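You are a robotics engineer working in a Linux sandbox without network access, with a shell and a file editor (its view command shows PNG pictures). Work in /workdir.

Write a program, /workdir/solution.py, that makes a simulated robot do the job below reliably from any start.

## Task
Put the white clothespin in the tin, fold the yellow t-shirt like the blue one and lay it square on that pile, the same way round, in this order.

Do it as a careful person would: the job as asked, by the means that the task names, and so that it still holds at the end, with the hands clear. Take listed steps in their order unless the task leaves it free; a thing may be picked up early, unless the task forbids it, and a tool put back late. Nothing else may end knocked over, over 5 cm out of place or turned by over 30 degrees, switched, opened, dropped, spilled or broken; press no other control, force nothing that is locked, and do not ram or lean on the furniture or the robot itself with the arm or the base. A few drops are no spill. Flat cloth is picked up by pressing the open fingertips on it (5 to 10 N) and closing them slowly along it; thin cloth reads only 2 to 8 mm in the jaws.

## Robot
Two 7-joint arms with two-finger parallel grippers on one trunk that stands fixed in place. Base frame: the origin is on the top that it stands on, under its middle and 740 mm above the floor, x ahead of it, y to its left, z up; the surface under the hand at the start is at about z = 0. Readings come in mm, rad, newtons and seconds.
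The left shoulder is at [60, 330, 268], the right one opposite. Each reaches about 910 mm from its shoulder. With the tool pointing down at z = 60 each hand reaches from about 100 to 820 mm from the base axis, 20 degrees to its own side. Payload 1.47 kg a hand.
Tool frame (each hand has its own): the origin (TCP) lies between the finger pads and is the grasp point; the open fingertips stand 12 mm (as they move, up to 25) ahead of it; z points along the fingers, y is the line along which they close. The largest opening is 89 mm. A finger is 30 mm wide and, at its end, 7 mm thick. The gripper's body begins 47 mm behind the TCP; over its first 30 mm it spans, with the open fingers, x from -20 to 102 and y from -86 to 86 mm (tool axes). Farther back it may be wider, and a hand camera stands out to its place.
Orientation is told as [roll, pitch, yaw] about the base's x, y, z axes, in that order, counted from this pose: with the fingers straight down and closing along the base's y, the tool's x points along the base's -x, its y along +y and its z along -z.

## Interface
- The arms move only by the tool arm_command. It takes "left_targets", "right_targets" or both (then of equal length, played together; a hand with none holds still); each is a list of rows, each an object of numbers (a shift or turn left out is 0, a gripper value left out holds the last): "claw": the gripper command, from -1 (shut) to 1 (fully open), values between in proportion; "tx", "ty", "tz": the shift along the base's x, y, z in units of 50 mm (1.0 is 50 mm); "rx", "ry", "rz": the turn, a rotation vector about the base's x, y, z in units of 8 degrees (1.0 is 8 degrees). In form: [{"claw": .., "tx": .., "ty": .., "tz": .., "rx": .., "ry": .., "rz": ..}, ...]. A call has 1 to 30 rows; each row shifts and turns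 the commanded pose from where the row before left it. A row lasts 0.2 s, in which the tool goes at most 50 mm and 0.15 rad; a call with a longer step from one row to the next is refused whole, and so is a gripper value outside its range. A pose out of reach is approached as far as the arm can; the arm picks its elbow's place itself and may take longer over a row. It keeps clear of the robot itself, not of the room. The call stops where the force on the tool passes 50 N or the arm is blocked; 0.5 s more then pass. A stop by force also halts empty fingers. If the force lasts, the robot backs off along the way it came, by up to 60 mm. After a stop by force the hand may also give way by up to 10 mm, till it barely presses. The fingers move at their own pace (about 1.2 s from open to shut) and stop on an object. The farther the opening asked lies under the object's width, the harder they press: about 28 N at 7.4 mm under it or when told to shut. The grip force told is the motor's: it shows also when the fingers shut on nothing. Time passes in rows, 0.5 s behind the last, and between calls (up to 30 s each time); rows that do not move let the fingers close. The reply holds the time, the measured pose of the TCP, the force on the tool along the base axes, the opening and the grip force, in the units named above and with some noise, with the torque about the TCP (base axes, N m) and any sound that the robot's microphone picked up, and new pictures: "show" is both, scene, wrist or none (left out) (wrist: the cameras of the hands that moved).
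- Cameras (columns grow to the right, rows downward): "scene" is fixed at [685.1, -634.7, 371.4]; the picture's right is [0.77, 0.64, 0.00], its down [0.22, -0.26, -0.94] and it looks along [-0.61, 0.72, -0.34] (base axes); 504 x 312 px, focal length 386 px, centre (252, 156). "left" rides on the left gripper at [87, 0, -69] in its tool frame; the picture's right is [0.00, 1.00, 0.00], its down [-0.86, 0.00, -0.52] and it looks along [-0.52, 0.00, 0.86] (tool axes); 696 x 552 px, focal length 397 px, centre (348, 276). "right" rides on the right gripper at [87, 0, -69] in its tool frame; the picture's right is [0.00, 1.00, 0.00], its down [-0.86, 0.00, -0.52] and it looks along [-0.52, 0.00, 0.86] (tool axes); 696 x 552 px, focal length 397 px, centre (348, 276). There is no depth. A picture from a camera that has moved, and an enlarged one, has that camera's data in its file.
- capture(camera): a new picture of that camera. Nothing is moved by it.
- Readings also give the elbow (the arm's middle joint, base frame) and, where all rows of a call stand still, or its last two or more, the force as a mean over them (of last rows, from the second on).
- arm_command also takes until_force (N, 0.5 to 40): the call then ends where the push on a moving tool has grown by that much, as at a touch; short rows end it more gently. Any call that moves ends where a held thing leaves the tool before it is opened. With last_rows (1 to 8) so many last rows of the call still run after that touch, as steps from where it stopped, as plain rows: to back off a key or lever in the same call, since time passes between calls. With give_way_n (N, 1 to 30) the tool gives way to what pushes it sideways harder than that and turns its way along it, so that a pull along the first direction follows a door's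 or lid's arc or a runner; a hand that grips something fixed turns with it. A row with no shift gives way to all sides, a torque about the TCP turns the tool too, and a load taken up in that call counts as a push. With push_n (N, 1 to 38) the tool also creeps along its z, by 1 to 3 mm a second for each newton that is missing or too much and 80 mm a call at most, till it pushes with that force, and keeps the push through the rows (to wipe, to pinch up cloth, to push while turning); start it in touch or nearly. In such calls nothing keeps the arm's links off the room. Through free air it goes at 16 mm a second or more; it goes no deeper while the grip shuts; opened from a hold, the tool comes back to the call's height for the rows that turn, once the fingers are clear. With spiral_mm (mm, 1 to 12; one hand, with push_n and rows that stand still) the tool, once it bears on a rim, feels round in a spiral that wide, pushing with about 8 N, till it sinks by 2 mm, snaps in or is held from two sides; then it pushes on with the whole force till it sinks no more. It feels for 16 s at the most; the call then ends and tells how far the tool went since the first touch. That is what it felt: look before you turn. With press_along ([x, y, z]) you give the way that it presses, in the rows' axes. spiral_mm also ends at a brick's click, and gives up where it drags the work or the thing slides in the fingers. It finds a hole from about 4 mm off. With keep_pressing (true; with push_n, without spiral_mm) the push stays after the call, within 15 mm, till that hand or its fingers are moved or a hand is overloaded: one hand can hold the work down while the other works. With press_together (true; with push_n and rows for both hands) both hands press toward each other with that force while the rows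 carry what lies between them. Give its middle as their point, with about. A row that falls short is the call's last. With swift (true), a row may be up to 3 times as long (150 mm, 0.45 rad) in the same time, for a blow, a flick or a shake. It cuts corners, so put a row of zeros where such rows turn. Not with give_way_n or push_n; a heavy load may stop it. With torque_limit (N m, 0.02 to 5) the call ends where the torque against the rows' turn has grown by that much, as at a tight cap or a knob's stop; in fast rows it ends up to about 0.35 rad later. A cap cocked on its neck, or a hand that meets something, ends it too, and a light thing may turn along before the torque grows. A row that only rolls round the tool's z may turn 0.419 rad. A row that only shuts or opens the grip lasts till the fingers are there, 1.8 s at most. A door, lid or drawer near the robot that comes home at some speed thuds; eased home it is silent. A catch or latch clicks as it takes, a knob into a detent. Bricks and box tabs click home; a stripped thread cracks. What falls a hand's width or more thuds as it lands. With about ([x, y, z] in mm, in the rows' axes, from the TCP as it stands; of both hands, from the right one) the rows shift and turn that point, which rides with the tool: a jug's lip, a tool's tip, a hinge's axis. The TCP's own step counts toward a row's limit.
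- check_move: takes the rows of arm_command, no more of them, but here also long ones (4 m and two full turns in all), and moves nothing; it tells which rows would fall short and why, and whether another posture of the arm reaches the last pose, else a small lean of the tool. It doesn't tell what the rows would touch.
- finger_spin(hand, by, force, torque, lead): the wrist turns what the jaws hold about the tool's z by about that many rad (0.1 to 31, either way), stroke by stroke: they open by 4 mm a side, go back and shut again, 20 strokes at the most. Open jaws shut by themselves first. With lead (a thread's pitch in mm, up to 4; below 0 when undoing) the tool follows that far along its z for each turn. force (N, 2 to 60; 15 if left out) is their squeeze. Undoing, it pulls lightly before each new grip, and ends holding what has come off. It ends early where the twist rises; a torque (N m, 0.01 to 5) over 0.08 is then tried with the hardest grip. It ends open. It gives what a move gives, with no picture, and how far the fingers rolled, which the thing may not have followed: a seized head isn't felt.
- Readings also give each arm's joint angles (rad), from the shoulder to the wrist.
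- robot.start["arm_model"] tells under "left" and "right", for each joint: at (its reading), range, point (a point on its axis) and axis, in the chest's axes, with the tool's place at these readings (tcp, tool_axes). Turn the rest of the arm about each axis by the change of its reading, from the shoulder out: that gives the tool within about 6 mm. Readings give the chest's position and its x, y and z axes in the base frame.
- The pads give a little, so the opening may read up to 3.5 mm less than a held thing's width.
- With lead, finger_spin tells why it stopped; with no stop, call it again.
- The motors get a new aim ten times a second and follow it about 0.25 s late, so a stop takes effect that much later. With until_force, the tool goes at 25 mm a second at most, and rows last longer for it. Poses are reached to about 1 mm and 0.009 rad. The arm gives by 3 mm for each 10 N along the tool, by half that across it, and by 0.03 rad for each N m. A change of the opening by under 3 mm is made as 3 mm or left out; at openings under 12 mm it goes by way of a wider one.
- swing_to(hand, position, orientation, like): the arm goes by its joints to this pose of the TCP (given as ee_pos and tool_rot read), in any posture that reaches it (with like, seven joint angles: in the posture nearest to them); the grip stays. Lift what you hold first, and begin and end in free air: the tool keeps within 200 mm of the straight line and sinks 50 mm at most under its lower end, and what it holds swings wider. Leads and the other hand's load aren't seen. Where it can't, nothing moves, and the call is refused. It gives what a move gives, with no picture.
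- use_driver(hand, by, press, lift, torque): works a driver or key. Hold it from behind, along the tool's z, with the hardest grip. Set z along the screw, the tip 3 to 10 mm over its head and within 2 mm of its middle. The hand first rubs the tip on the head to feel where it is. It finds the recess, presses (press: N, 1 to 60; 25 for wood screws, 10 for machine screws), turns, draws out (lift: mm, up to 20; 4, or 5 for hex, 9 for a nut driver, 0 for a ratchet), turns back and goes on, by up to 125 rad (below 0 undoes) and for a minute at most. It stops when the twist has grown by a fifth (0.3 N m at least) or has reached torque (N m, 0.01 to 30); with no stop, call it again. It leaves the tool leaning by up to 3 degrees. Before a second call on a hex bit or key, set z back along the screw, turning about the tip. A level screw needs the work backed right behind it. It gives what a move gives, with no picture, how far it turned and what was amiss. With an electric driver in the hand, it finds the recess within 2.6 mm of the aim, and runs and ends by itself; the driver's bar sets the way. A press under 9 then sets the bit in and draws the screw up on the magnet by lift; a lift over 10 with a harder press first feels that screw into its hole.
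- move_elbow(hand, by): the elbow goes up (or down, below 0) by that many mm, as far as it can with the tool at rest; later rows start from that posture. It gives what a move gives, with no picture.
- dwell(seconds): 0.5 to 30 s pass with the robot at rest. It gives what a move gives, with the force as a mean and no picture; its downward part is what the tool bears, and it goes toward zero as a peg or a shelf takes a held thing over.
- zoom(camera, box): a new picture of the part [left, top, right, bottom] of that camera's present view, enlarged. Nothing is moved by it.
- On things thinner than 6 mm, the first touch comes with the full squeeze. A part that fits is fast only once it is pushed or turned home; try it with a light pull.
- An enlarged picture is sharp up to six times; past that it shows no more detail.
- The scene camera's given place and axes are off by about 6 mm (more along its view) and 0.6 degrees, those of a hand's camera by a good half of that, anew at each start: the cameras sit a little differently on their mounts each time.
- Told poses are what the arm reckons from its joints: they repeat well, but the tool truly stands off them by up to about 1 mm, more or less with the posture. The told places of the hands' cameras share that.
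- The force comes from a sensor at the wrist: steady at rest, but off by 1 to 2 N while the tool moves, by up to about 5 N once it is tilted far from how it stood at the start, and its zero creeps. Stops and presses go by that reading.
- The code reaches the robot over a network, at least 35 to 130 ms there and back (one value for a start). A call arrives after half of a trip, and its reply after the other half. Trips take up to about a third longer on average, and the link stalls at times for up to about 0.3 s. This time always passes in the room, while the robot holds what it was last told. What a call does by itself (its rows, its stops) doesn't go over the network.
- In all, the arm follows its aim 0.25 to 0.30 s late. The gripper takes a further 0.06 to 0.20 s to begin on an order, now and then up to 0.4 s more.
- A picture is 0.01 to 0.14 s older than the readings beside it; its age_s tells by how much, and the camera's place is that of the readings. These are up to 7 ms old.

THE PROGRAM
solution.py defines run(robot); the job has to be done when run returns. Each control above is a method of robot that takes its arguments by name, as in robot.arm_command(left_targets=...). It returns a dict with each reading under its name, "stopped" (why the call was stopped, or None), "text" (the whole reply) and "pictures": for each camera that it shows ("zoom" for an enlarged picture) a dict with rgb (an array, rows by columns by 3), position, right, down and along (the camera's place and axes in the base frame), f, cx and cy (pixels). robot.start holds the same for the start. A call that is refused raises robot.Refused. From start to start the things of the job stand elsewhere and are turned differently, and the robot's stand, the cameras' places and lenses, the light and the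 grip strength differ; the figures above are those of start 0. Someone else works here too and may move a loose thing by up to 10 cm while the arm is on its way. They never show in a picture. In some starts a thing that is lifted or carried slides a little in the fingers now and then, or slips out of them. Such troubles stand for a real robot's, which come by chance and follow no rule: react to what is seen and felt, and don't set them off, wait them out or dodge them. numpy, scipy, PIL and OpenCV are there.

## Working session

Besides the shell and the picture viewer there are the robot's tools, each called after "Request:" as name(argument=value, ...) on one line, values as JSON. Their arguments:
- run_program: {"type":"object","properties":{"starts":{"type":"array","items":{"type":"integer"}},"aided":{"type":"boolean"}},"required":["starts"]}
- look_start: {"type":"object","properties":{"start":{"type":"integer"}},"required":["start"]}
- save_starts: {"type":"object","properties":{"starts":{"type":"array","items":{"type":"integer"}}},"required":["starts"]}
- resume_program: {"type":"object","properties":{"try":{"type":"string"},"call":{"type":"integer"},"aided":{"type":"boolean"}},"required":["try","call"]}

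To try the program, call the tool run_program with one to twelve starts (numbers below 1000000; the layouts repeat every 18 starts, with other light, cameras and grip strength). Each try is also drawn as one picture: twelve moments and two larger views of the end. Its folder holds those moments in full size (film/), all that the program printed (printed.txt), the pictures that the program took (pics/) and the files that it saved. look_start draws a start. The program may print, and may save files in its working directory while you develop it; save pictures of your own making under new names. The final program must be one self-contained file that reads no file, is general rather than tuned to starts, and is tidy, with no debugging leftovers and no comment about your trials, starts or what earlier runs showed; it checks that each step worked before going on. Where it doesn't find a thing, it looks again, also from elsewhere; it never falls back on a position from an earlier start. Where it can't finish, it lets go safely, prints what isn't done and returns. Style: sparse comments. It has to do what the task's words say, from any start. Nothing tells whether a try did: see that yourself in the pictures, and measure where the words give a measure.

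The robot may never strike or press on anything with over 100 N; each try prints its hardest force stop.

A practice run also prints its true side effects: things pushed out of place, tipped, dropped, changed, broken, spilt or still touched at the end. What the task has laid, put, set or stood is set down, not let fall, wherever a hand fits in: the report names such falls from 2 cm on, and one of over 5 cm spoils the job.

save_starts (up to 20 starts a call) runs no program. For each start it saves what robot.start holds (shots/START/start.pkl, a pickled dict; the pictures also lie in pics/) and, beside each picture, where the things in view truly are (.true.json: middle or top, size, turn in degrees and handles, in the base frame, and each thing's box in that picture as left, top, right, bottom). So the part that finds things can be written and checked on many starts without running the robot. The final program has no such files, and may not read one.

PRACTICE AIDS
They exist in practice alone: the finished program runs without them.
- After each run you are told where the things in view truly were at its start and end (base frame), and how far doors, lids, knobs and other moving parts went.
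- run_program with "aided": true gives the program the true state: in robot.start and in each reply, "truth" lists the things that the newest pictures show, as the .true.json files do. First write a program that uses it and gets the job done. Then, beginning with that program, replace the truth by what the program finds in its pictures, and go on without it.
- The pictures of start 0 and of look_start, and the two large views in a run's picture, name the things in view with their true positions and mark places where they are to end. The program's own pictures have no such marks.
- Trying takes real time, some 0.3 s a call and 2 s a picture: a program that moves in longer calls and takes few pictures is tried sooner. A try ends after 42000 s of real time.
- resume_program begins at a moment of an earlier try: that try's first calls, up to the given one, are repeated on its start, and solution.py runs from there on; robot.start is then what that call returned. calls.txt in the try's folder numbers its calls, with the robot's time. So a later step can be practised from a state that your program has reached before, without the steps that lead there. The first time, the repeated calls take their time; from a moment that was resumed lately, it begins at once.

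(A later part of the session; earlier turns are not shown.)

```bash
cd /workdir; ls; ls runs | tail -30; grep SHORT runs/020_start104/log.txt; wc -l dev/p*.py
```

```text
dev
dev_013
out
pics
runs
shots
solution.py
start0
014_start73
014_start77
014_start78
014_start79
014_start80
014_start86
014_start88
015_start24
015_start26
015_start6
015_start8
016_start25
016_start43
016_start61
016_start7
017_start63
018_start63
019_start63
020_start100
020_start102
020_start103
020_start104
020_start105
020_start106
020_start90
020_start93
020_start96
020_start97
020_start98
020_start99
   SHORT None rip_force: 0.0 | right_joint angles: [0.278, 0.065, 0.873, 2.325, -0.066, 0.771, 1.054] | right_elbow: [98.9, -277.0, 557.8] | right hand out of reach, approached as far as the arm can: row 2 (row 2: the arm would meet the other arm; short by 33.0 mm and 0.0 rad) | right joints allow a turn about the tool's z of: [1.92, -4.712] | chest position: [-0.0, 0.0, 268.1] | chest axes: [[1.0, 0.0, 0.0], [0.0, 1.0, 0.0], [0.0, 0.0, 1.0]] [[240.0, 68.0, 155.0]]
   SHORT None p_force: 0.0 | right_joint angles: [0.278, 0.065, 0.873, 2.323, -0.066, 0.773, 1.054] | right_elbow: [99.9, -277.0, 558.1] | right hand out of reach, approached as far as the arm can: row 2 (row 2: the arm would meet the other arm; short by 43.0 mm and 0.017 rad) | right joints allow a turn about the tool's z of: [1.92, -4.712] | chest position: [-0.0, 0.0, 268.1] | chest axes: [[1.0, 0.0, 0.0], [0.0, 1.0, 0.0], [0.0, 0.0, 1.0]] [[350.0, -396.0, 330.0]]
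   SHORT stopped in row 4 (left hand): the arm was blocked (arm near the other arm); the commanded pose is now the measured one , -0.038, 0.775, 1.143] | right_elbow: [94.0, -279.9, 560.0] | left joints allow a turn about the tool's z of: [0.524, -0.873] | right joints allow a turn about the tool's z of: [1.92, -4.189] | chest position: [-0.0, 0.0, 268.1] | chest axes: [[1.0, 0.0, 0.0], [0.0, 1.0, 0.0], [0.0, 0.0, 1.0]] | stops so far: 1 | stopped in row 4 (left hand): the arm was blocked (arm near the other arm); the commanded pose is now the measured one [[341.0, 47.0, 143.0], [357.0, -69.0, 143.0]]
   SHORT None 014] | right_elbow: [62.9, -290.0, 562.9] | right hand out of reach, approached as far as the arm can: row 2 (row 2: the arm would meet the other arm; short by 25.0 mm and 0.0 rad) | left joints allow a turn about the tool's z of: [0.524, -0.175] | right joints allow a turn about the tool's z of: [2.618, -4.014] | chest position: [-0.0, 0.0, 268.1] | chest axes: [[1.0, 0.0, 0.0], [0.0, 1.0, 0.0], [0.0, 0.0, 1.0]] | stops so far: 1 [[350.0, 396.0, 330.0], [350.0, -396.0, 330.0]]
   SHORT stopped in row 3 (left hand): the arm was blocked (arm near the other arm); the commanded pose is now the measured one , 0.079, 0.883, 1.018] | right_elbow: [62.9, -290.0, 562.9] | left joints allow a turn about the tool's z of: [0.524, -0.175] | right joints allow a turn about the tool's z of: [2.618, -4.014] | chest position: [-0.0, 0.0, 268.1] | chest axes: [[1.0, 0.0, 0.0], [0.0, 1.0, 0.0], [0.0, 0.0, 1.0]] | stops so far: 2 | stopped in row 3 (left hand): the arm was blocked (arm near the other arm); the commanded pose is now the measured one [[341.0, 47.0, 143.0], [357.0, -69.0, 143.0]]
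  113 dev/p1_geo.py
  228 dev/p2_vis.py
  159 dev/p3_arm.py
  183 dev/p4_pin.py
  253 dev/p5_shirt.py
  936 total
```

```bash
cd /workdir; cat dev/p5_shirt.py
```

```text
# ---------------------------------------------------------------- the t-shirt

SIDE_BITE = 32.0  # opening for a pinch of the spread shirt
CROSS_BITE = 68.0  # wide enough to gather the folded-in sides as well
CROSS_INSET = 27.0
EDGE_IN, EDGE_OUT = 42.0, 12.0  # the fingers' places on either side of the folded shirt's edge
EDGE_ROLL = 0.18
EDGE_SHARE = 0.5  # where along that edge it is held
DRAG_HEIGHT = 115.0
DRAG_LAG = 7.0  # the drawn shirt stays behind the hand by this much
DRAG_SKEW = 0.045  # and by this angle


def nearer(xy):
    return min(HANDS, key=lambda h: distance_from(h, xy))


def middle_of(cloth):
    return cloth.frame(cloth.length / 2, 0)


def see_pile(arms, near=None):
    for attempt in range(4):
        if near is None:
            near = search(arms, attempt + 1, "the folded blue t-shirt", find_blue)[0].origin
        hand = nearer(near)
        arms.park(other(hand))
        for _ in range(3):
            picture = arms.look_at(hand, at(near, PILE_TOP), 360, 0.0)
            pile, patch = (picture and find(picture) for find in (find_pile, find_blue))
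            if pile and np.linalg.norm(middle_of(pile) - near) < 30:
                return pile
            near = patch.origin if patch else near
        near = None
    raise Failure("cannot make out the pile")


def see_cloth(arms, hand, near, distance, z, heading=None, straight=0.85):
    """Measures the yellow shirt from above; without a heading it is taken to lie spread."""
    for attempt in range(6):
        arms.park(other(hand))
        picture = arms.look_at(hand, at(near, z), distance, heading or 0.0)
        pixels = picture and yellow_outline(picture)
        if pixels is None:
            near = search(arms, attempt + 1, "the yellow t-shirt", find_yellow)[0].origin
            continue
        outline = picture.on_plane(pixels, z)
        middle = boxed(outline, heading or 0.0)[0].origin
        if np.linalg.norm(middle - near) < 40:
            if picture.whole(pixels):
                return measure(outline, collar_heading(outline) if heading is None else heading, straight)
            distance = min(distance + 90, 620)
        near = middle
    raise Failure("cannot see the whole yellow t-shirt")


def pinch(arms, poses, force, slide=(0.0, 0.0)):
    """Presses the open fingertips on the cloth and closes them along it; gives the thinnest bite."""
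    hovers = {h: (p + UP * 110, R, w) for h, (p, R, w) in poses.items()}
    if not arms.swing(hovers):
        arms.park(*poses)
        if not arms.swing(hovers):
            raise Failure("cannot reach the t-shirt")
    arms.go({h: [(p + UP * 40, R, w), (p, R, w)] for h, (p, R, w) in poses.items()})
    for _ in range(5):
        arms.command({h: [{}] * 3 for h in poses}, push_n=force)
        if min(arms.push(h) for h in poses) > 3:
            break
    if any(slide):
        rows = {h: [{"claw": claw(w), "tx": slide[0] / 250, "ty": slide[1] / 250} for w in np.linspace(pose[2], 11, 6)[1:]]
                + [{"claw": -1.0}] for h, pose in poses.items()}
    else:
        rows = {h: [{"claw": claw(w)} for w in np.linspace(pose[2], 0, 4)[1:]] for h, pose in poses.items()}
    arms.command(rows, push_n=force)
    return min(arms.width(h) for h in poses)


def unpinch(arms, poses):
    arms.grip({h: pose[2] for h, pose in poses.items()})
    arms.rise(poses, 60)


def fold_under(arms, spots, rotations, inward, bite, layers, lift, taut, rest):
    """Lifts the cloth by the fold line until the flap hangs, then lays it back so that the flap trails underneath.

    lift is the height and the way inward at the top, and the way inward at the end."""
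    height, top, end = lift
    middle = np.mean(list(spots.values()), 0)

    def pose(hand, way, z, width=0, pull=taut):
        xy = spots[hand] + inward * way + unit(spots[hand] - middle) * pull / 2
        return reaching(hand, at(xy, z), rotations[hand], inward, width)

    for attempt in range(3):
        poses = {h: pose(h, 0, rest - 4, min(bite + 8 * attempt, 84), 0) for h in spots}
        thinnest = pinch(arms, poses, 7 + attempt)
        if thinnest > layers or (attempt == 2 and thinnest > 1.2):
            break
        unpinch(arms, poses)
    else:
        raise Failure("cannot get hold of the t-shirt")
    arms.go({h: [pose(h, 0, 15, 0, 0), pose(h, top / 2, height * 0.55), pose(h, top, height),
                 pose(h, (top + end) / 2, (height + rest) / 2), pose(h, end, rest)] for h in spots}, step=32)
    if max(arms.tip(h)[2] for h in spots) > rest + 15:
        arms.go({h: [pose(h, end, rest + 4)] for h in spots}, step=25)
    release = 18 + bite / 4
    arms.grip({h: release for h in spots})
    arms.go({h: [pose(h, end - 20, rest + 8, release), pose(h, end - 35, rest + 50, release)] for h in spots}, step=25)


def fold_side(arms, frame, length, side, half, shift, height):
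    """Folds one side under along a line `half` from the middle; gives the shirt's expected new middle."""
    ends = frame(22, side * half), frame(length - 40, side * (half - 3))
    spots = dict(zip(("right", "left"), ends))
    rotations = {h: tool(frame.heading) for h in spots}
    fold_under(arms, spots, rotations, -side * frame.left, SIDE_BITE, 1.2, (height, height - 13 - shift, -shift), 6, 8)
    return frame(length / 2, side * (shift + SIDE_BITE / 2))


def fold_sides(arms, shirt, half):
    """The side away from the robot's middle goes last, as the first fold also draws the shirt to the middle."""
    frame, length, kept = shirt.frame, shirt.length, shirt.width / 2
    offset = middle_of(shirt)[1]
    first = -1 if offset * frame.left[1] > 0 else 1
    shift = float(np.clip(abs(offset) - 16, 20, 115))
    for side, height, straight in ((first, 165, 0.5), (-first, 145, 0.85)):
        for _ in range(3):
            near = fold_side(arms, frame, length, side, half, shift, height)
            near = near - side * frame.left * (80 if side == first else 0)
            shift = 0
            cloth = see_cloth(arms, "left", near, 540, 5, frame.heading, straight)
            frame = cloth.frame.moved(0, side * (kept - cloth.width / 2))
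            reach = (side * cloth.outline[:, 1]).max() + cloth.width / 2 - kept
            if reach < half + 25:
                break
        else:
            raise Failure("a side of the t-shirt does not stay folded")
        kept = cloth.width - kept
    return cloth


def fold_in_half(arms, strip):
    """Folds the hem half under the collar half; gives the expected middle of the result."""
    frame, u = strip.frame, strip.length / 2 - 7
    right, left = spans(strip.outline, 0, [u])[0]
    sides = {"left": (left - CROSS_INSET, 1), "right": (right + CROSS_INSET, -1)}
    spots = {h: frame(u, v) for h, (v, _) in sides.items()}
    rotations = {h: tool(frame.heading + sense * math.pi / 2) for h, (_, sense) in sides.items()}
    fold_under(arms, spots, rotations, frame.ahead, CROSS_BITE, 5.7, (u + 21 - CROSS_BITE / 2, u - 14, -30), 3, 12)
    return frame(u * 1.5 - 20 - CROSS_BITE / 2, 0)


def overlap_error(cloth, pile):
    """The farthest that an edge of the cloth lies from the same edge of the pile."""
    uv = pile.frame.local(cloth.frame.origin + cloth.outline @ [cloth.frame.ahead, cloth.frame.left])
    return max(abs(uv.min(0) - pile.outline.min(0)).max(), abs(uv.max(0) - pile.outline.max(0)).max())


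def lay_on_pile(arms, hand, packet, pile):
    """Takes the folded shirt by the middle of one side and draws it up over the pile; False if the hold is poor."""
    side = 1 if pile.frame.local(middle_of(packet))[1] < 0 else -1
    u = EDGE_SHARE * packet.length
    edge = spans(packet.outline, 0, [u])[0, int(side > 0)]
    goal = Frame(middle_of(pile), pile.frame.heading + side * DRAG_SKEW).moved(-packet.length / 2, side * DRAG_LAG)
    held = 5.5 - EDGE_IN
    spot = pile.frame.local(packet.frame(u, edge + side * held)) - [pile.length / 2, 0]
    floor = PILE_TOP if (abs(spot) < [pile.length / 2 + 15, pile.width / 2 + EDGE_IN]).all() else 0

    def pose(frame, beyond, z, width=0, roll=EDGE_ROLL, along=0):
        R = tilted(tool(frame.heading), -side * frame.left, roll)
        return reaching(hand, at(frame(u + along, edge + side * beyond), z), R, frame.left, width)

    def let_go(frame, z):
        arms.play({hand: [pose(frame, held + (w - 11) / 2, z, w) for w in np.linspace(11, 70, 6)[1:]]})
        arms.rise([hand], z + 50)

    # Only the outer finger travels, so that the layers under the inner one don't shift.
    bite = EDGE_IN + EDGE_OUT
    poses = {hand: pose(packet.frame, (EDGE_OUT - EDGE_IN) / 2, floor + 13, bite)}
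    if pinch(arms, poses, 9, -side * packet.frame.left * (bite - 11) / 2) < 6.2:
        let_go(packet.frame, floor + 10)
        return False
    gap = -side * goal.local(packet.frame(u, 0))[1]
    arms.go({hand: [pose(packet.frame, held, floor + 22), pose(packet.frame, held + 15, DRAG_HEIGHT, roll=0)]}, step=20)
    way = [pose(goal, held - min(short, gap - 15), DRAG_HEIGHT, roll=0) for short in (230, 120, 37)]
    drawn = arms.go({hand: way[:2]}, step=25) and arms.go({hand: [way[2], pose(goal, held, PILE_TOP + 20)]}, step=20)
    if not drawn:
        set_down(arms, hand)
        return False
    let_go(goal, PILE_TOP + 20)
    for along in (-28, 28):
        above, flat = (pose(goal, held, PILE_TOP + z, 24, 0, along) for z in (55, 4))
        arms.go({hand: [above]})
        arms.go({hand: [flat]}, step=5, until_force=4)
        arms.go({hand: [above]}, step=20)
    return True


def set_down(arms, hand):
    """Lowers whatever the hand holds until it bears, and lets go."""
    if arms.state[hand + "_grip_force"] > 3 and arms.width(hand) > 1:
        p, R, _ = arms.pose(hand)
        arms.go({hand: [(p - UP * max(arms.tip(hand)[2] - 6, 0), R, None)]}, step=5, until_force=3)
        arms.grip({hand: arms.width(hand) + 20})
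    arms.rise([hand], 110)


def fold_shirt(arms, width):
    near = search(arms, 1, "the yellow t-shirt", find_yellow)[0].origin
    strip = fold_sides(arms, see_cloth(arms, "left", near, 560, 3, straight=0.5), width / 2)
    for _ in range(3):
        near = fold_in_half(arms, strip)
        cloth = see_cloth(arms, "left", near, 400, 15, strip.frame.heading)
        if cloth.length < 0.9 * strip.length:
            return cloth
        strip = cloth
    raise Failure("the t-shirt does not stay folded in half")


def stack_shirt(arms, packet, pile):
    for _ in range(5):
        pile = see_pile(arms, middle_of(pile)) if overlap_error(packet, pile) > pile.width + 20 else pile
        hand = nearer(middle_of(pile))
        packet = see_cloth(arms, hand, middle_of(packet), 360, 18, packet.frame.heading, 0.8)
        near, z = (middle_of(pile), PILE_TOP + 18) if lay_on_pile(arms, hand, packet, pile) else (middle_of(packet), 18)
        packet = see_cloth(arms, hand, near, 360, z, packet.frame.heading, 0.8)
        if np.linalg.norm(middle_of(packet) - middle_of(pile)) < 30:
            break
    else:
        raise Failure("the folded t-shirt did not get onto the pile")
    if overlap_error(packet, pile) > 25:
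        raise Failure(f"its edges lie up to {overlap_error(packet, pile):.0f} mm off those of the pile")


# ---------------------------------------------------------------- the job

def run(robot):
    arms = Arms(robot)
    undone = ["put the clothespin in the tin", "fold the t-shirt", "lay it square on the pile"]
    try:
        put_pin_in_tin(arms)
        undone.pop(0)
        pile = see_pile(arms)
        packet = fold_shirt(arms, pile.width)
        undone.pop(0)
        stack_shirt(arms, packet, pile)
    except (Failure, robot.Refused) as reason:
        print(f"Not done: {', '.join(undone)} ({reason}).")
        for hand in HANDS:
            set_down(arms, hand)
    arms.park(*HANDS)
```

```bash
cd /workdir; cat dev/p3_arm.py
```

```text
# ---------------------------------------------------------------- motion

def claw(width):
    return float(np.clip(2 * width / OPEN - 1, -1, 1))


def row_count(pairs, step):
    return max(1, *(math.ceil(max(np.linalg.norm(b[0] - a[0]) / step,
                                  Rotation.from_matrix(b[1] @ a[1].T).magnitude() / 0.14)) for a, b in pairs))


def between(a, b, k):
    spin = Rotation.from_matrix(b[1] @ a[1].T).as_rotvec()
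    return a[0] + (b[0] - a[0]) * k, turn(spin * k) @ a[1], b[2]


def rows_along(start, poses):
    rows = []
    for a, b in zip([start] + poses, poses):
        step = (b[0] - a[0]) / 50
        spin = Rotation.from_matrix(b[1] @ a[1].T).as_rotvec() / math.radians(8)
        rows.append(dict(zip(("tx", "ty", "tz", "rx", "ry", "rz"), map(float, (*step, *spin)))))
        if b[2] is not None:
            rows[-1]["claw"] = claw(b[2])
    return rows


def polar(hand, pose):
    """Radius, bearing and height about the arm's own base, the wrist's twist and the tool's tilt."""
    p, R = pose[:2]
    d = outward(hand, p)
    heading = bearing(R[:, 0])
    tilt = Rotation.from_matrix(tool(heading).T @ R).as_rotvec()
    return np.array([np.linalg.norm(d), bearing(d), p[2], wrap(heading - bearing(d)), *tilt])


def from_polar(hand, c, width):
    xy = SHOULDER[hand][:2] + c[0] * np.array([math.cos(c[1]), math.sin(c[1])])
    return at(xy, c[2]), tool(c[1] + c[3]) @ turn(c[4:]), width


def in_front(pose):
    """Where a pose between the robot's posts is entered from and left to."""
    p = pose[0].copy()
    if np.linalg.norm(POSTS - p[:2], axis=1).min() < 210:
        p[0] = max(p[0], FRONT)
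    return p, pose[1], pose[2]


class Arms:
    """Poses are (TCP, rotation matrix, opening or None)."""

    def __init__(self, robot):
        self.robot = robot
        self.state = robot.start
        self.mount_errors = {hand: [] for hand in HANDS}

    def note(self, reply):
        if "left_ee_pos" in reply:
            self.state = reply
        return reply

    def pose(self, hand):
        R = Rotation.from_euler("xyz", self.state[hand + "_tool_rot"]).as_matrix() @ DOWN
        return np.array(self.state[hand + "_ee_pos"], float), R, None

    def tip(self, hand):
        p, R, _ = self.pose(hand)
        return p + FINGERTIP * R[:, 2]

    def width(self, hand):
        return float(self.state[hand + "_grip_width"])

    def push(self, hand):
        return float(self.state[hand + "_contact_force"][2])

    def look(self, hand):
        picture = Picture(self.note(self.robot.capture(camera=hand))["pictures"][hand])
        error = picture.mount_error() if self.width(hand) > OPEN - 2 else None
        if error is not None:
            self.mount_errors[hand].append(error)
        if self.mount_errors[hand]:
            picture.position += picture.axes @ np.median(self.mount_errors[hand], 0)
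        return picture

    def command(self, rows, **options):
        return self.note(self.robot.arm_command(**{h + "_targets": r for h, r in rows.items()}, **options))

    def grip(self, widths):
        self.command({h: [{"claw": claw(w)}] for h, w in widths.items()})

    def play(self, paths, **options):
        """True if the paths were run to their ends."""
        rows = {h: rows_along(self.pose(h), path) for h, path in paths.items()}
        for i in range(0, max(map(len, rows.values())), 30):
            if self.command({h: r[i:i + 30] for h, r in rows.items()}, **options)["stopped"]:
                return False
        return all(np.linalg.norm(self.pose(h)[0] - path[-1][0]) < 12 for h, path in paths.items())

    def go(self, ways, step=45.0, **options):
        """Straight from pose to pose, the hands in step."""
        last = {h: self.pose(h) for h in ways}
        paths = {h: [] for h in ways}
        for goals in zip(*ways.values()):
            n = row_count(zip(last.values(), goals), step)
            for h, goal in zip(ways, goals):
                paths[h] += [between(last[h], goal, (i + 1) / n) for i in range(n)]
                last[h] = goal
        return self.play(paths, **options)

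    def route(self, hand, goal, n):
        """Round the arm's own base in n steps, which keeps the wrist within its range."""
        a, b = polar(hand, in_front(self.pose(hand))), polar(hand, in_front(goal))
        twist = self.state[hand + "_joint angles"][6] * (1 if hand == "left" else -1)
        a[3] = twist + wrap(a[3] - twist)
        return [from_polar(hand, a + (b - a) * i / n, goal[2]) for i in range(n + 1)] + [goal]

    def swing(self, goals):
        for n in itertools.count(1):
            routes = {h: self.route(h, goal, n) for h, goal in goals.items()}
            if all(row_count(zip(route, route[1:-1]), 45) == 1 for route in routes.values()):
                return self.go(routes)

    def can_reach(self, hand, poses):
        """Whether the arm can swing to the first pose and go on through the others."""
        if max(stretch(hand, pose) for pose in poses) > 630 or abs(polar(hand, poses[0])[3]) > 2.95:
            return False
        rows = rows_along(self.pose(hand), self.route(hand, poses[0], 8) + poses[1:])
        return "fall short" not in self.robot.check_move(**{hand + "_targets": rows})["text"]

    def rise(self, hands, height, step=45.0):
        low = {h: self.pose(h) for h in hands if self.tip(h)[2] < height - 5}
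        if low:
            self.go({h: [(p + UP * (height - self.tip(h)[2]), R, None)] for h, (p, R, _) in low.items()}, step)

    def get_clear(self, *hands):
        self.rise(hands, 55)
        cramped = [h for h in hands if self.tip(h)[2] < 125 and in_front(self.pose(h))[0][0] > self.pose(h)[0][0]]
        if cramped:
            self.go({h: [in_front(self.pose(h))] for h in cramped})
        self.rise(hands, 130)

    def park(self, *hands):
        goals = {h: (at(SHOULDER[h] * [1, 1.2, 1] + [290, 0, 0], 330), tool(0), OPEN) for h in hands}
        if any(np.linalg.norm(self.pose(h)[0] - goal[0]) > 10 for h, goal in goals.items()):
            self.get_clear(*hands)
            self.swing(goals)

    def look_at(self, hand, target, distance, heading=None):
        """A picture from as straight above the target as the arm allows."""
        self.get_clear(hand)
        radial = bearing(outward(hand, target))
        for way in (radial,) if heading is None else (heading, radial):
            for pitch in (0.35, 0.55, 0.15, -0.05, -0.25, 0.75):
                pose = view_pose(target, way, distance, pitch)
                if self.can_reach(hand, [pose]):
                    self.swing({hand: pose})
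                    return self.look(hand)
        return None
```

```bash
cd /workdir; cat dev/p1_geo.py dev/p2_vis.py
```

```text
import itertools
import math
from collections import namedtuple

import cv2
import numpy as np
from scipy.spatial.transform import Rotation

HANDS = ("left", "right")
SHOULDER = {"left": np.array([60.0, 330.0, 268.0]), "right": np.array([60.0, -330.0, 268.0])}
POSTS = np.array([SHOULDER["left"][:2], SHOULDER["right"][:2], (0.0, 0.0)])  # the arms' columns and the trunk
FRONT = 240.0  # from here on the hands are clear of them
DOWN = np.diag([-1.0, 1.0, -1.0])
UP = np.array([0.0, 0.0, 1.0])
OPEN = 89.0
FINGERTIP = 25.0
WRIST = 247.0
CAMERA = np.array([87.0, 0.0, -69.0])
FINGERTIPS_SEEN = np.array([0.0, 20.2, 105.7])  # the middle of the open fingertips, in camera axes
FINGERTIPS_APART = 96.8
PIN_TOP = 16.0
TIN_TOP = 35.0
PILE_TOP = 42.0

Tin = namedtuple("Tin", "frame length width lane")
Cloth = namedtuple("Cloth", "frame length width outline")  # the frame lies in the middle of the near edge


class Failure(Exception):
    """A step that could not be done."""


# ---------------------------------------------------------------- geometry

def unit(v):
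    v = np.asarray(v, float)
    return v / max(np.linalg.norm(v), 1e-9)


def wrap(angle, period=2 * math.pi):
    return (angle + period / 2) % period - period / 2


def at(xy, z=0.0):
    return np.array([xy[0], xy[1], z], float)


def bearing(v):
    return math.atan2(v[1], v[0])


def turn(vector):
    return Rotation.from_rotvec(vector).as_matrix()


def tool(heading):
    """Fingers straight down, the camera's side towards the heading."""
    return turn(UP * (heading + math.pi)) @ DOWN


def tilted(R, towards, angle):
    """Swings the fingertips towards a level direction."""
    return turn(np.cross(unit(at(towards)), UP) * angle) @ R


def outward(hand, xy):
    return np.asarray(xy)[:2] - SHOULDER[hand][:2]


def tip_pose(tip, R, width=None):
    return tip - FINGERTIP * R[:, 2], R, width


def stretch(hand, pose):
    """Distance from the shoulder to the wrist."""
    axis = pose[1][:, 2]
    d = pose[0] - WRIST * axis - SHOULDER[hand]
    along = d @ axis
    return math.hypot(along, np.linalg.norm(d - along * axis) - 76)


def reaching(hand, tip, R, plane, width=None):
    """The fingertip pose, tilted within an upright plane as little as the reach allows."""
    poses = [tip_pose(tip, tilted(R, plane, math.radians(a)), width) for a in sorted(range(-44, 45, 2), key=abs)]
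    return min(poses, key=lambda pose: max(stretch(hand, pose), 620))


def view_pose(target, heading, distance, pitch=0.35, width=OPEN):
    """Puts the target into the part of the picture that the fingers leave free."""
    R = tilted(tool(heading), (math.cos(heading), math.sin(heading)), pitch)
    return target - R @ (unit([-0.385, 0, 0.923]) * distance + CAMERA), R, width


class Frame:
    """A place and heading on the table: u runs along the heading, v to its left."""

    def __init__(self, origin, heading):
        self.origin = np.array(origin[:2], float)
        self.heading = float(heading)
        self.ahead = np.array([math.cos(heading), math.sin(heading)])
        self.left = np.array([-self.ahead[1], self.ahead[0]])

    def __call__(self, u, v):
        return self.origin + self.ahead * u + self.left * v

    def local(self, xy):
        d = np.asarray(xy)[..., :2] - self.origin
        return np.stack([d @ self.ahead, d @ self.left], -1)

    def moved(self, u, v, angle=0.0):
        return Frame(self(u, v), self.heading + angle)


# ---------------------------------------------------------------- seeing

def disc(size):
    size = max(3, int(size) | 1)
    return cv2.getStructuringElement(cv2.MORPH_ELLIPSE, (size, size))


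def area(points):
    return cv2.contourArea(points.astype(np.float32))


def outlines(mask, least):
    """Outer contours in pixels, the largest first."""
    found, _ = cv2.findContours(mask.astype(np.uint8), cv2.RETR_EXTERNAL, cv2.CHAIN_APPROX_NONE)
    return sorted((c[:, 0] for c in found if cv2.contourArea(c) >= least), key=lambda c: -area(c))


class Picture:
    def __init__(self, data):
        self.position = np.array(data["position"], float)
        self.axes = np.array([data["right"], data["down"], data["along"]], float).T
        self.f, self.centre = data["f"], np.array([data["cx"], data["cy"]])
        rgb = cv2.GaussianBlur(data["rgb"].astype(np.float32) / 255, (0, 0), 0.8)
        h, s, v = self.hue, self.saturation, self.value = cv2.split(cv2.cvtColor(rgb, cv2.COLOR_RGB2HSV))
        brown = (h > 12) & (h < 33) & (s > 0.3) & (v > 0.2)
        table = np.clip(np.median(h[brown]), 19, 29) if brown.mean() > 0.08 else 24
        tint = wrap(h - table, 360)
        self.wood = (abs(tint) < 11) & (s * v > 0.09)
        self.yellow = (tint > 9.5) & (tint < 45) & (s > 0.42) & (v > 0.22)
        self.red = (tint < -11) & (tint > -80) & (s > 0.22) & (v > 0.1)  # pink as well
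        self.blue = (h > 195) & (h < 245) & (s > 0.3) & (v > 0.15)

    def on_plane(self, pixels, z):
        rays = np.c_[(pixels - self.centre) / self.f, np.ones(len(pixels))] @ self.axes.T
        reach = (z - self.position[2]) / np.minimum(rays[:, 2], -1e-3)
        return (self.position + rays * reach[:, None])[:, :2]

    def pixels(self, mm):
        return mm * self.f / self.position[2]

    def filled(self, outline):
        return cv2.fillPoly(np.zeros(self.hue.shape, np.uint8), [outline], 1)

    def whole(self, outline):
        return outline.min() > 1 and (outline.max(0) < np.array(self.hue.shape[::-1]) - 2).all()

    def footprint(self, outline, bottom, top):
        """What the outline of a solid, convex thing leaves for its ground plan."""
        hull = cv2.convexHull(outline)[:, 0]
        low, high = (self.on_plane(hull, z).astype(np.float32) for z in (bottom, top))
        size, common = cv2.intersectConvexConvex(low, high)
        return common[:, 0].astype(float) if size > 50 else high.astype(float)

    def mount_error(self):
        """How far the camera sits from its told place, from where it sees the open fingertips."""
        dark = ((self.saturation * self.value < 0.09) & (self.value < 0.55)).astype(np.uint8)
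        tips = []
        for column in (106, 470):
            patch = cv2.morphologyEx(dark[305:410, column:column + 120], cv2.MORPH_OPEN, np.ones((5, 5), np.uint8))
            labels = cv2.connectedComponents(patch)[1]
            if not labels[-1].any():
                return None
            finger = labels == np.bincount(labels[-1][labels[-1] > 0]).argmax()
            widths = finger.sum(1)
            top = int(np.argmax(widths >= 12))
            if not (0 < top < 75 and 25 < widths[top + 5] < 37 and 43 < widths[top + 25] < 61):
                return None
            tips.append([column + np.nonzero(finger[top + 2:top + 8])[1].mean(), 305 + top])
        a, b = (np.array(tips) - self.centre) / self.f
        if abs(a[1] - b[1]) > 0.015:
            return None
        return FINGERTIPS_SEEN - np.r_[(a + b) / 2, 1] * FINGERTIPS_APART / (b[0] - a[0])


def boxed(points, heading):
    """Centre frame, length and width of the points' box along a heading."""
    frame = Frame((0, 0), heading)
    low, high = frame.local(points).min(0), frame.local(points).max(0)
    return frame.moved(*(low + high) / 2), *(high - low)


def long_axis(polygon):
    m = cv2.moments(polygon.astype(np.float32))
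    return math.atan2(2 * m["mu11"], m["mu20"] - m["mu02"]) / 2


def tightest_box(points):
    _, (a, b), degrees = cv2.minAreaRect(points.astype(np.float32))
    return boxed(points, wrap(math.radians(degrees) + (0 if a >= b else math.pi / 2), math.pi))


def pale_outlines(picture, pale):
    """Small pale patches with their mask; the stricter pass parts them from glare on the table."""
    rise = cv2.morphologyEx(pale, cv2.MORPH_TOPHAT, np.ones((int(picture.pixels(45)) | 1,) * 2, np.uint8))
    for least, saturation in ((0.2, 0.3), (0.33, 0.2)):
        mask = (rise > least) & (picture.saturation < saturation) & (picture.value > 0.45) & ~picture.red
        mask = cv2.morphologyEx(mask.astype(np.uint8), cv2.MORPH_CLOSE, disc(picture.pixels(4)))
        for outline in filter(picture.whole, outlines(mask, 40)):
            yield outline, mask


def find_pin(picture):
    """Centre frame of the white clothespin: a small, slim, pale thing that lies by itself."""
    pale = picture.value * (1 - picture.saturation)
    found = []
    for outline, mask in pale_outlines(picture, pale):
        hull = cv2.convexHull(outline)[:, 0]
        shape = picture.on_plane(hull, PIN_TOP - 3)
        frame, length, width = boxed(shape, long_axis(shape))
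        if not (62 < length < 98 and 9 < width < 42) or np.linalg.norm(POSTS - frame.origin, axis=1).min() < 75:
            continue
        body = picture.filled(hull)
        ring = cv2.dilate(body, disc(picture.pixels(16))) > cv2.dilate(body, disc(picture.pixels(6)))
        alone = (picture.wood | picture.yellow | picture.red)[ring].mean()
        contrast = np.percentile(pale[body > 0], 75) - np.percentile(pale[ring], 60)
        white = ((mask & body) > 0) & (picture.saturation < 0.23)
        if alone > 0.7 and contrast > 0.25 and white.sum() > 0.33 * body.sum():
            plan = picture.footprint(outline, 1, PIN_TOP)
            found.append((alone + contrast - abs(length - 77) / 40, boxed(plan, frame.heading)[0]))
    return max(found, key=lambda f: f[0])[1] if found else None


def find_tin(picture):
    """Centre frame of the red tin, its size, and the middle of the widest free lane in it."""
    mask = cv2.morphologyEx((picture.red & (picture.saturation > 0.3)).astype(np.uint8), cv2.MORPH_OPEN, disc(3))
    mask = cv2.morphologyEx(mask, cv2.MORPH_CLOSE, disc(picture.pixels(8)))
    for outline in filter(picture.whole, outlines(mask, 600)):
        frame, length, width = tightest_box(picture.footprint(outline, 8, TIN_TOP))
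        body = picture.filled(cv2.convexHull(outline)[:, 0]) > 0
        red = body & picture.red
        if not (100 < length < 150 and 62 < width < 108 and red.sum() > 0.55 * body.sum()):
            continue
        hue = wrap(picture.hue, 360)
        pinker = red & (hue < np.median(hue[red]) - 10) & (picture.value > np.median(picture.value[red]))
        lane = 0.0
        for pink in outlines(pinker, picture.pixels(11) ** 2)[:1]:
            across = frame.local(picture.on_plane(pink, PIN_TOP + 2))[:, 1]
            lanes = (-width / 2 + 8, across.min()), (across.max(), width / 2 - 8)
            lane = float(np.mean(max(lanes, key=lambda ends: ends[1] - ends[0])))
        return Tin(frame, length, width, lane)
    return None


def spans(points, axis, places):
    """The lowest and highest crossing of an outline with lines across the given axis."""
    p, q = points, np.roll(points, -1, 0)
    ends = np.zeros((len(places), 2))
    for i, place in enumerate(places):
        k = (p[:, axis] <= place) != (q[:, axis] <= place)
        if k.any():
            share = (place - p[k, axis]) / (q[k, axis] - p[k, axis])
            across = p[k, 1 - axis] + share * (q[k, 1 - axis] - p[k, 1 - axis])
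            ends[i] = across.min(), across.max()
    return ends


def slope(x, y):
    i, j = np.triu_indices(len(x), len(x) // 3)
    return float(np.median((y[j] - y[i]) / (x[j] - x[i])))


def measure(outline, heading, straight=0.8):
    """Fits the near edge and, over a share of the length, the two sides of a piece of cloth."""
    frame = Frame(outline.mean(0), heading)
    for _ in range(3):
        uv = frame.local(outline)
        us = uv[:, 0].min() + np.ptp(uv[:, 0]) * np.linspace(0.12, straight, 24)
        sides = spans(uv, 0, us)
        right, left = np.median(sides, 0)
        vs = right + (left - right) * np.linspace(0.2, 0.8, 24)
        near = spans(uv, 1, vs)[:, 0]
        skew = (slope(us, sides[:, 0]) + slope(us, sides[:, 1]) - slope(vs, near)) / 3
        frame = frame.moved(np.median(near), (left + right) / 2, math.atan(skew))
    uv = frame.local(outline)
    return Cloth(frame, uv[:, 0].max(), left - right, uv)


def yellow_outline(picture):
    mask = cv2.morphologyEx(picture.yellow.astype(np.uint8), cv2.MORPH_OPEN, disc(3))
    return next(iter(outlines(mask, picture.pixels(110) ** 2)), None)


def find_yellow(picture):
    outline = yellow_outline(picture)
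    return None if outline is None else boxed(picture.on_plane(outline, 3), 0)[0]


def collar_heading(outline):
    """Along a spread shirt's line of symmetry, towards the end with the sleeves."""
    m = cv2.moments(outline.astype(np.float32))
    middle = m["m10"] / m["m00"], m["m01"] / m["m00"]
    places = np.linspace(-170, 170, 18)

    def profile(heading):
        return spans(Frame(middle, heading).local(outline), 0, places)

    heading = min(np.radians(np.arange(-90, 90, 3)), key=lambda a: abs(profile(a).sum(1)).mean())
    widths = np.diff(profile(heading))[:, 0]
    return heading if places[widths.argmax()] > 0 else wrap(heading + math.pi)


def blue_outlines(picture):
    """Blue patches that bear a pale print, with the print's pixels."""
    mask = cv2.morphologyEx(picture.blue.astype(np.uint8), cv2.MORPH_OPEN, disc(3))
    for outline in outlines(mask, picture.pixels(70) ** 2):
        body = picture.filled(cv2.convexHull(outline)[:, 0]) > 0
        marks = body & (picture.saturation < 0.2) & (picture.value > np.median(picture.value[body]))
        if marks.sum() > 0.02 * body.sum():
            yield outline, np.argwhere(marks)[:, ::-1]


def find_blue(picture):
    for outline, _ in blue_outlines(picture):
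        return boxed(picture.on_plane(outline, PILE_TOP), 0)[0]
    return None


def find_pile(picture):
    """The folded blue shirt, headed from its fold, where the print is, to its collar."""
    for outline, marks in blue_outlines(picture):
        shape = picture.on_plane(outline, PILE_TOP - 5)
        frame, length, width = tightest_box(shape)
        if picture.whole(outline) and 140 < width < length < 300 and area(shape) > 0.83 * length * width:
            flipped = frame.local(picture.on_plane(marks, PILE_TOP))[:, 0].mean() > 0
            return measure(shape, wrap(frame.heading + math.pi * flipped), 0.7)
    return None
```

```bash
cd /workdir; cat dev/p4_pin.py; cat dev/mk.sh dev/mkfinal.sh dev/var.py dev/fin2.py dev/t12.py
```

```text
# ---------------------------------------------------------------- searching

SURVEY = (
    {"left": (240, 330, 0.1), "right": (240, -200, 0.1)},
    {"left": (470, 480, 0.35), "right": (470, -30, 0.35)},
    {"left": (170, 90, 0.1), "right": (220, -450, 0.1)},
    {"left": (200, 600, 0.1), "right": (170, -60, 0.1)},
    {"left": (430, 660, 0.35), "right": (450, -400, 0.35)},
)


def search(arms, first, name, *finders):
    """Looks over the table from one place after another until every finder has its thing."""
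    found = [None] * len(finders)
    for i in range(len(SURVEY)):
        spots = SURVEY[(first + i) % len(SURVEY)]
        arms.get_clear(*HANDS)
        arms.swing({h: view_pose(at((x, y)), 0, 490, pitch) for h, (x, y, pitch) in spots.items()})
        for hand in HANDS:
            picture = arms.look(hand)
            found = [thing or find(picture) for thing, find in zip(found, finders)]
            if all(found):
                return found
    raise Failure("cannot find " + name)


def examine(arms, hand, find, target, distances, heading=None):
    """A closer look; from farther off if the thing isn't where it was."""
    for distance in distances:
        picture = arms.look_at(hand, target, distance, heading)
        thing = picture and find(picture)
        if thing:
            return thing
    return None


def other(hand):
    return HANDS[hand == "left"]


def distance_from(hand, xy):
    return float(np.linalg.norm(outward(hand, xy)))


# ---------------------------------------------------------------- the clothespin

PIN_GRIP = 4.0  # height of the fingertips over the pin's underside
PIN_CARRY = 56.0


def stances(hand, frame, held_pitch):
    """Tool rotations with the jaws across the frame's heading, the most upright and roomy first.

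    Pitching keeps both fingertips equally high, so it is preferred to rolling and skewing."""
    radial = outward(hand, frame.origin)
    post = min(POSTS - frame.origin, key=np.linalg.norm)
    towards = radial if np.linalg.norm(radial) > 640 else post
    skews = (0, 0.25, -0.25, 0.5, -0.5) if held_pitch is None else (0, 0.15, -0.15)
    found = []
    for flip, skew, pitch, roll in itertools.product((0, math.pi), skews, np.arange(-2, 6) * 0.15, (0, 0.12, 0.25)):
        jaws = frame.moved(0, 0, flip + skew)
        R = tilted(tilted(tool(jaws.heading), jaws.ahead, pitch), jaws.left, math.copysign(roll, towards @ jaws.left))
        wrist = frame.origin - (FINGERTIP + WRIST) * R[:2, 2]
        cramped = max(0, 200 - np.linalg.norm(POSTS - wrist, axis=1).min()) / 80
        twist = abs(wrap(jaws.heading - bearing(radial)))
        cost = abs(pitch - (held_pitch or 0)) + max(0, -pitch) + 2.5 * roll + 1.5 * abs(skew) + cramped + twist / 50
        found.append((cost, R, skew, pitch, roll))
    return [stance[1:] for stance in sorted(found, key=lambda stance: stance[0])]


def way_down(arms, hand, frame, floor, held):
    """A hovering and a low pose for taking or leaving the pin, or None if the arm can't get there."""
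    rises = arms.pose(hand)[1][2]
    held_pitch = math.atan2(rises[0], -rises[2]) if held else None
    for R, skew, pitch, roll in stances(hand, frame, held_pitch):
        dip = 38 * abs(math.sin(pitch - held_pitch)) if held else 0
        z = floor + PIN_GRIP + 10 * math.sin(max(abs(pitch), roll))
        hover = tip_pose(at(frame.origin, PIN_CARRY + (dip if held else 15)), R, 0 if held else 60)
        low = tip_pose(at(frame.origin, z + dip), R, 0 if held else 32 + 36 * abs(skew))
        around = [(low[0] + offset, R, low[2]) for offset in ((-4, 4, -4), (-4, -4, -4))]
        if arms.can_reach(hand, [hover, low, *around]):
            return hover, low
    return None


def holds_pin(arms, hand):
    return 7 < arms.width(hand) < 28 and arms.state[hand + "_grip_force"] > 3


def pick_pin(arms, hand, pin):
    for _ in range(3):
        poses = way_down(arms, hand, pin, 0, held=False)
        if poses is None or not arms.swing({hand: poses[0]}):
            return False
        seen = find_pin(arms.look(hand)) or pin
        shift = at(seen.origin - pin.origin)
        if np.linalg.norm(shift) < 12 and abs(wrap(seen.heading - pin.heading, math.pi)) < 0.2:
            break
        pin = seen
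    else:
        return False
    low, R, opening = poses[1]
    arms.go({hand: [(low + shift + UP * 32, R, opening)]})
    arms.go({hand: [(low + shift, R, opening)]}, step=4, until_force=5)
    if arms.push(hand) > 2.5:
        arms.go({hand: [(arms.pose(hand)[0] + UP * 3, R, None)]})
    arms.grip({hand: 0})
    arms.rise([hand], PIN_CARRY, step=20)
    return holds_pin(arms, hand)


def set_pin_down(arms, hand, poses):
    """Lowers the pin until it bears and lets go; False if it met something on the way."""
    hover, low = poses
    arms.go({hand: [hover]})
    if arms.go({hand: [(low[0] + UP * 10, low[1], 0)]}, step=5, until_force=5):
        arms.go({hand: [(low[0] - UP * 4, low[1], 0)]}, step=2, until_force=3)
    landed = arms.pose(hand)[0][2] < low[0][2] + 15
    if landed:
        arms.grip({hand: arms.width(hand) + 11})
    arms.go({hand: [(hover[0], hover[1], None)]}, step=15)
    return landed


def carry_to_tin(arms, hand, tin):
    for _ in range(4):
        poses = holds_pin(arms, hand) and way_down(arms, hand, tin.frame.moved(0, tin.lane), 4, held=True)
        if not (poses and arms.swing({hand: poses[0]}) and holds_pin(arms, hand)):
            return
        seen = find_tin(arms.look(hand))
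        if seen and np.linalg.norm(seen.frame.origin - tin.frame.origin) < 10 and set_pin_down(arms, hand, poses):
            return
        tin = examine(arms, hand, find_tin, at((seen or tin).frame.origin, 20), (250, 360)) or tin


def lay_pin_aside(arms, hand):
    """In front of the trunk, where either hand can take it."""
    for spot in itertools.product((130, 260), (0, -90, 90)):
        poses = holds_pin(arms, hand) and way_down(arms, hand, Frame(spot, 0), 0, held=True)
        if poses and arms.swing({hand: poses[0]}):
            set_pin_down(arms, hand, poses)


def pin_lies_in(pin, tin):
    return (abs(tin.frame.local(pin.origin)) < [tin.length / 2 - 25, tin.width / 2 - 4]).all()


def pin_is_in_tin(arms, hand, tin):
    for distance in (250, 340):
        picture = arms.look_at(hand, at(tin.frame.origin, 20), distance)
        pin, seen = (picture and find(picture) for find in (find_pin, find_tin))
        if pin and seen:
            return pin_lies_in(pin, seen)
    return False


def put_pin_in_tin(arms):
    failures = dict.fromkeys(HANDS, 0)
    for attempt in range(8):
        pin, tin = search(arms, attempt // 2 * 2, "the white clothespin and the tin", find_pin, find_tin)
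        able = [h for h in HANDS if distance_from(h, pin.origin) < 760] or HANDS
        hand = min(able, key=lambda h: 120 * failures[h] + max(abs(distance_from(h, xy) - 420)
                                                                for xy in (pin.origin, tin.frame.origin)))
        failures[hand] += 1
        arms.park(other(hand))
        if pin_lies_in(pin, tin) and pin_is_in_tin(arms, hand, tin):
            return
        in_reach = distance_from(hand, tin.frame.origin) < 760
        if in_reach:
            tin = examine(arms, hand, find_tin, at(tin.frame.origin, 20), (250, 360))
        pin = tin and examine(arms, hand, find_pin, at(pin.origin, 10), (240, 360))
        if pin and pick_pin(arms, hand, pin):
            if in_reach:
                carry_to_tin(arms, hand, tin)
            if holds_pin(arms, hand):
                lay_pin_aside(arms, hand)
            elif pin_is_in_tin(arms, hand, tin):
                return
    raise Failure("the clothespin did not get into the tin")


cd /workdir; cat dev/p1_geo.py dev/p2_vis.py dev/p3_arm.py dev/p4_pin.py dev/p5_shirt.py dev/dbg.py dev/e7.py dev/var.py dev/e8run.py > solution.py
cd /workdir; cat dev/p1_geo.py dev/p2_vis.py dev/p3_arm.py dev/p4_pin.py dev/p5_shirt.py | python3 -c "import sys,re; print(re.sub(r'\n{4,}', '\n\n\n', sys.stdin.read()).rstrip())" > solution.py
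VARIANTS = {s: dict(EDGE_SHARE=.55) for s in (93, 103, 105)}
exec(open('dev/p1_geo.py').read()); exec(open('dev/p2_vis.py').read())
import sys,glob,ast,re; sys.path.insert(0,'dev')
from rect import load, top
ims=[]
for d in sys.argv[1:]:
    d=glob.glob('runs/'+d+'*')[0]; lg=open(d+'/log.txt').read().split('\n')
    Ts=[ast.literal_eval(l[5:]) for l in lg if l.startswith('   T')]
    T={t['name'].split()[-2]:t for t in Ts}
    B=T['blue']; G=Frame(B['centre'],np.radians(B['yaw']+90))
    p=load(sorted(glob.glob(d+'/pics/*_left.png'))[-1])
    im=top(p,G.origin,(330,300),58,1.0,G.heading); h,w=im.shape[:2]
    cv2.rectangle(im,(int(w/2-94.5),int(h/2-114.5)),(int(w/2+94.5),int(h/2+114.5)),(255,0,255),1); cv2.putText(im,d[5:],(3,18),0,.5,(255,255,255),1); ims.append(im)
    Y=T['yellow']
    print(d,'blue',B['centre'][:2],B['yaw'],'top',Y['top_z'],'corners',[(*G.local(np.array(c)).round().astype(int).tolist(),int(c[2])) for c in Y['corners']],'c',G.local(np.array(Y['centre'])).round())
while len(ims)>5 and len(ims)%5: ims.append(ims[0]*0)
cv2.imwrite('out/a.png',np.vstack([np.hstack(ims[i:i+5]) for i in range(0,len(ims),5)])[...,::-1])
for f in ('p1_geo','p2_vis','p3_arm','p4_pin','p5_shirt'): exec(open(f'dev/{f}.py').read())
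import sys,glob; sys.path.insert(0,'dev')
from rect import load
for d in sys.argv[1:]:
    fs=sorted(glob.glob(d+'/pics/*_left.png'))
    if len(fs)>25: continue
    piles=[p for p in (find_pile(Picture(load(f))) for f in fs[-6:-1]) if p]
    if not piles: print(d,'no pile'); continue
    pile=piles[-1]; p=Picture(load(fs[-1])); c=measure(p.on_plane(yellow_outline(p),60),pile.frame.heading,.8)
    uv = pile.frame.local(c.frame.origin + c.outline @ [c.frame.ahead, c.frame.left])
    print(d,'edges: fold %+.0f right %+.0f collar %+.0f left %+.0f'%(*(uv.min(0)-pile.outline.min(0)),*(uv.max(0)-pile.outline.max(0))),'size %.0fx%.0f vs %.0fx%.0f'%(c.length,c.width,pile.length,pile.width),'turn %.1f'%math.degrees(c.frame.heading-pile.frame.heading),'fill %.2f'%(area(c.outline)/np.prod(tightest_box(c.outline)[1:])))
```

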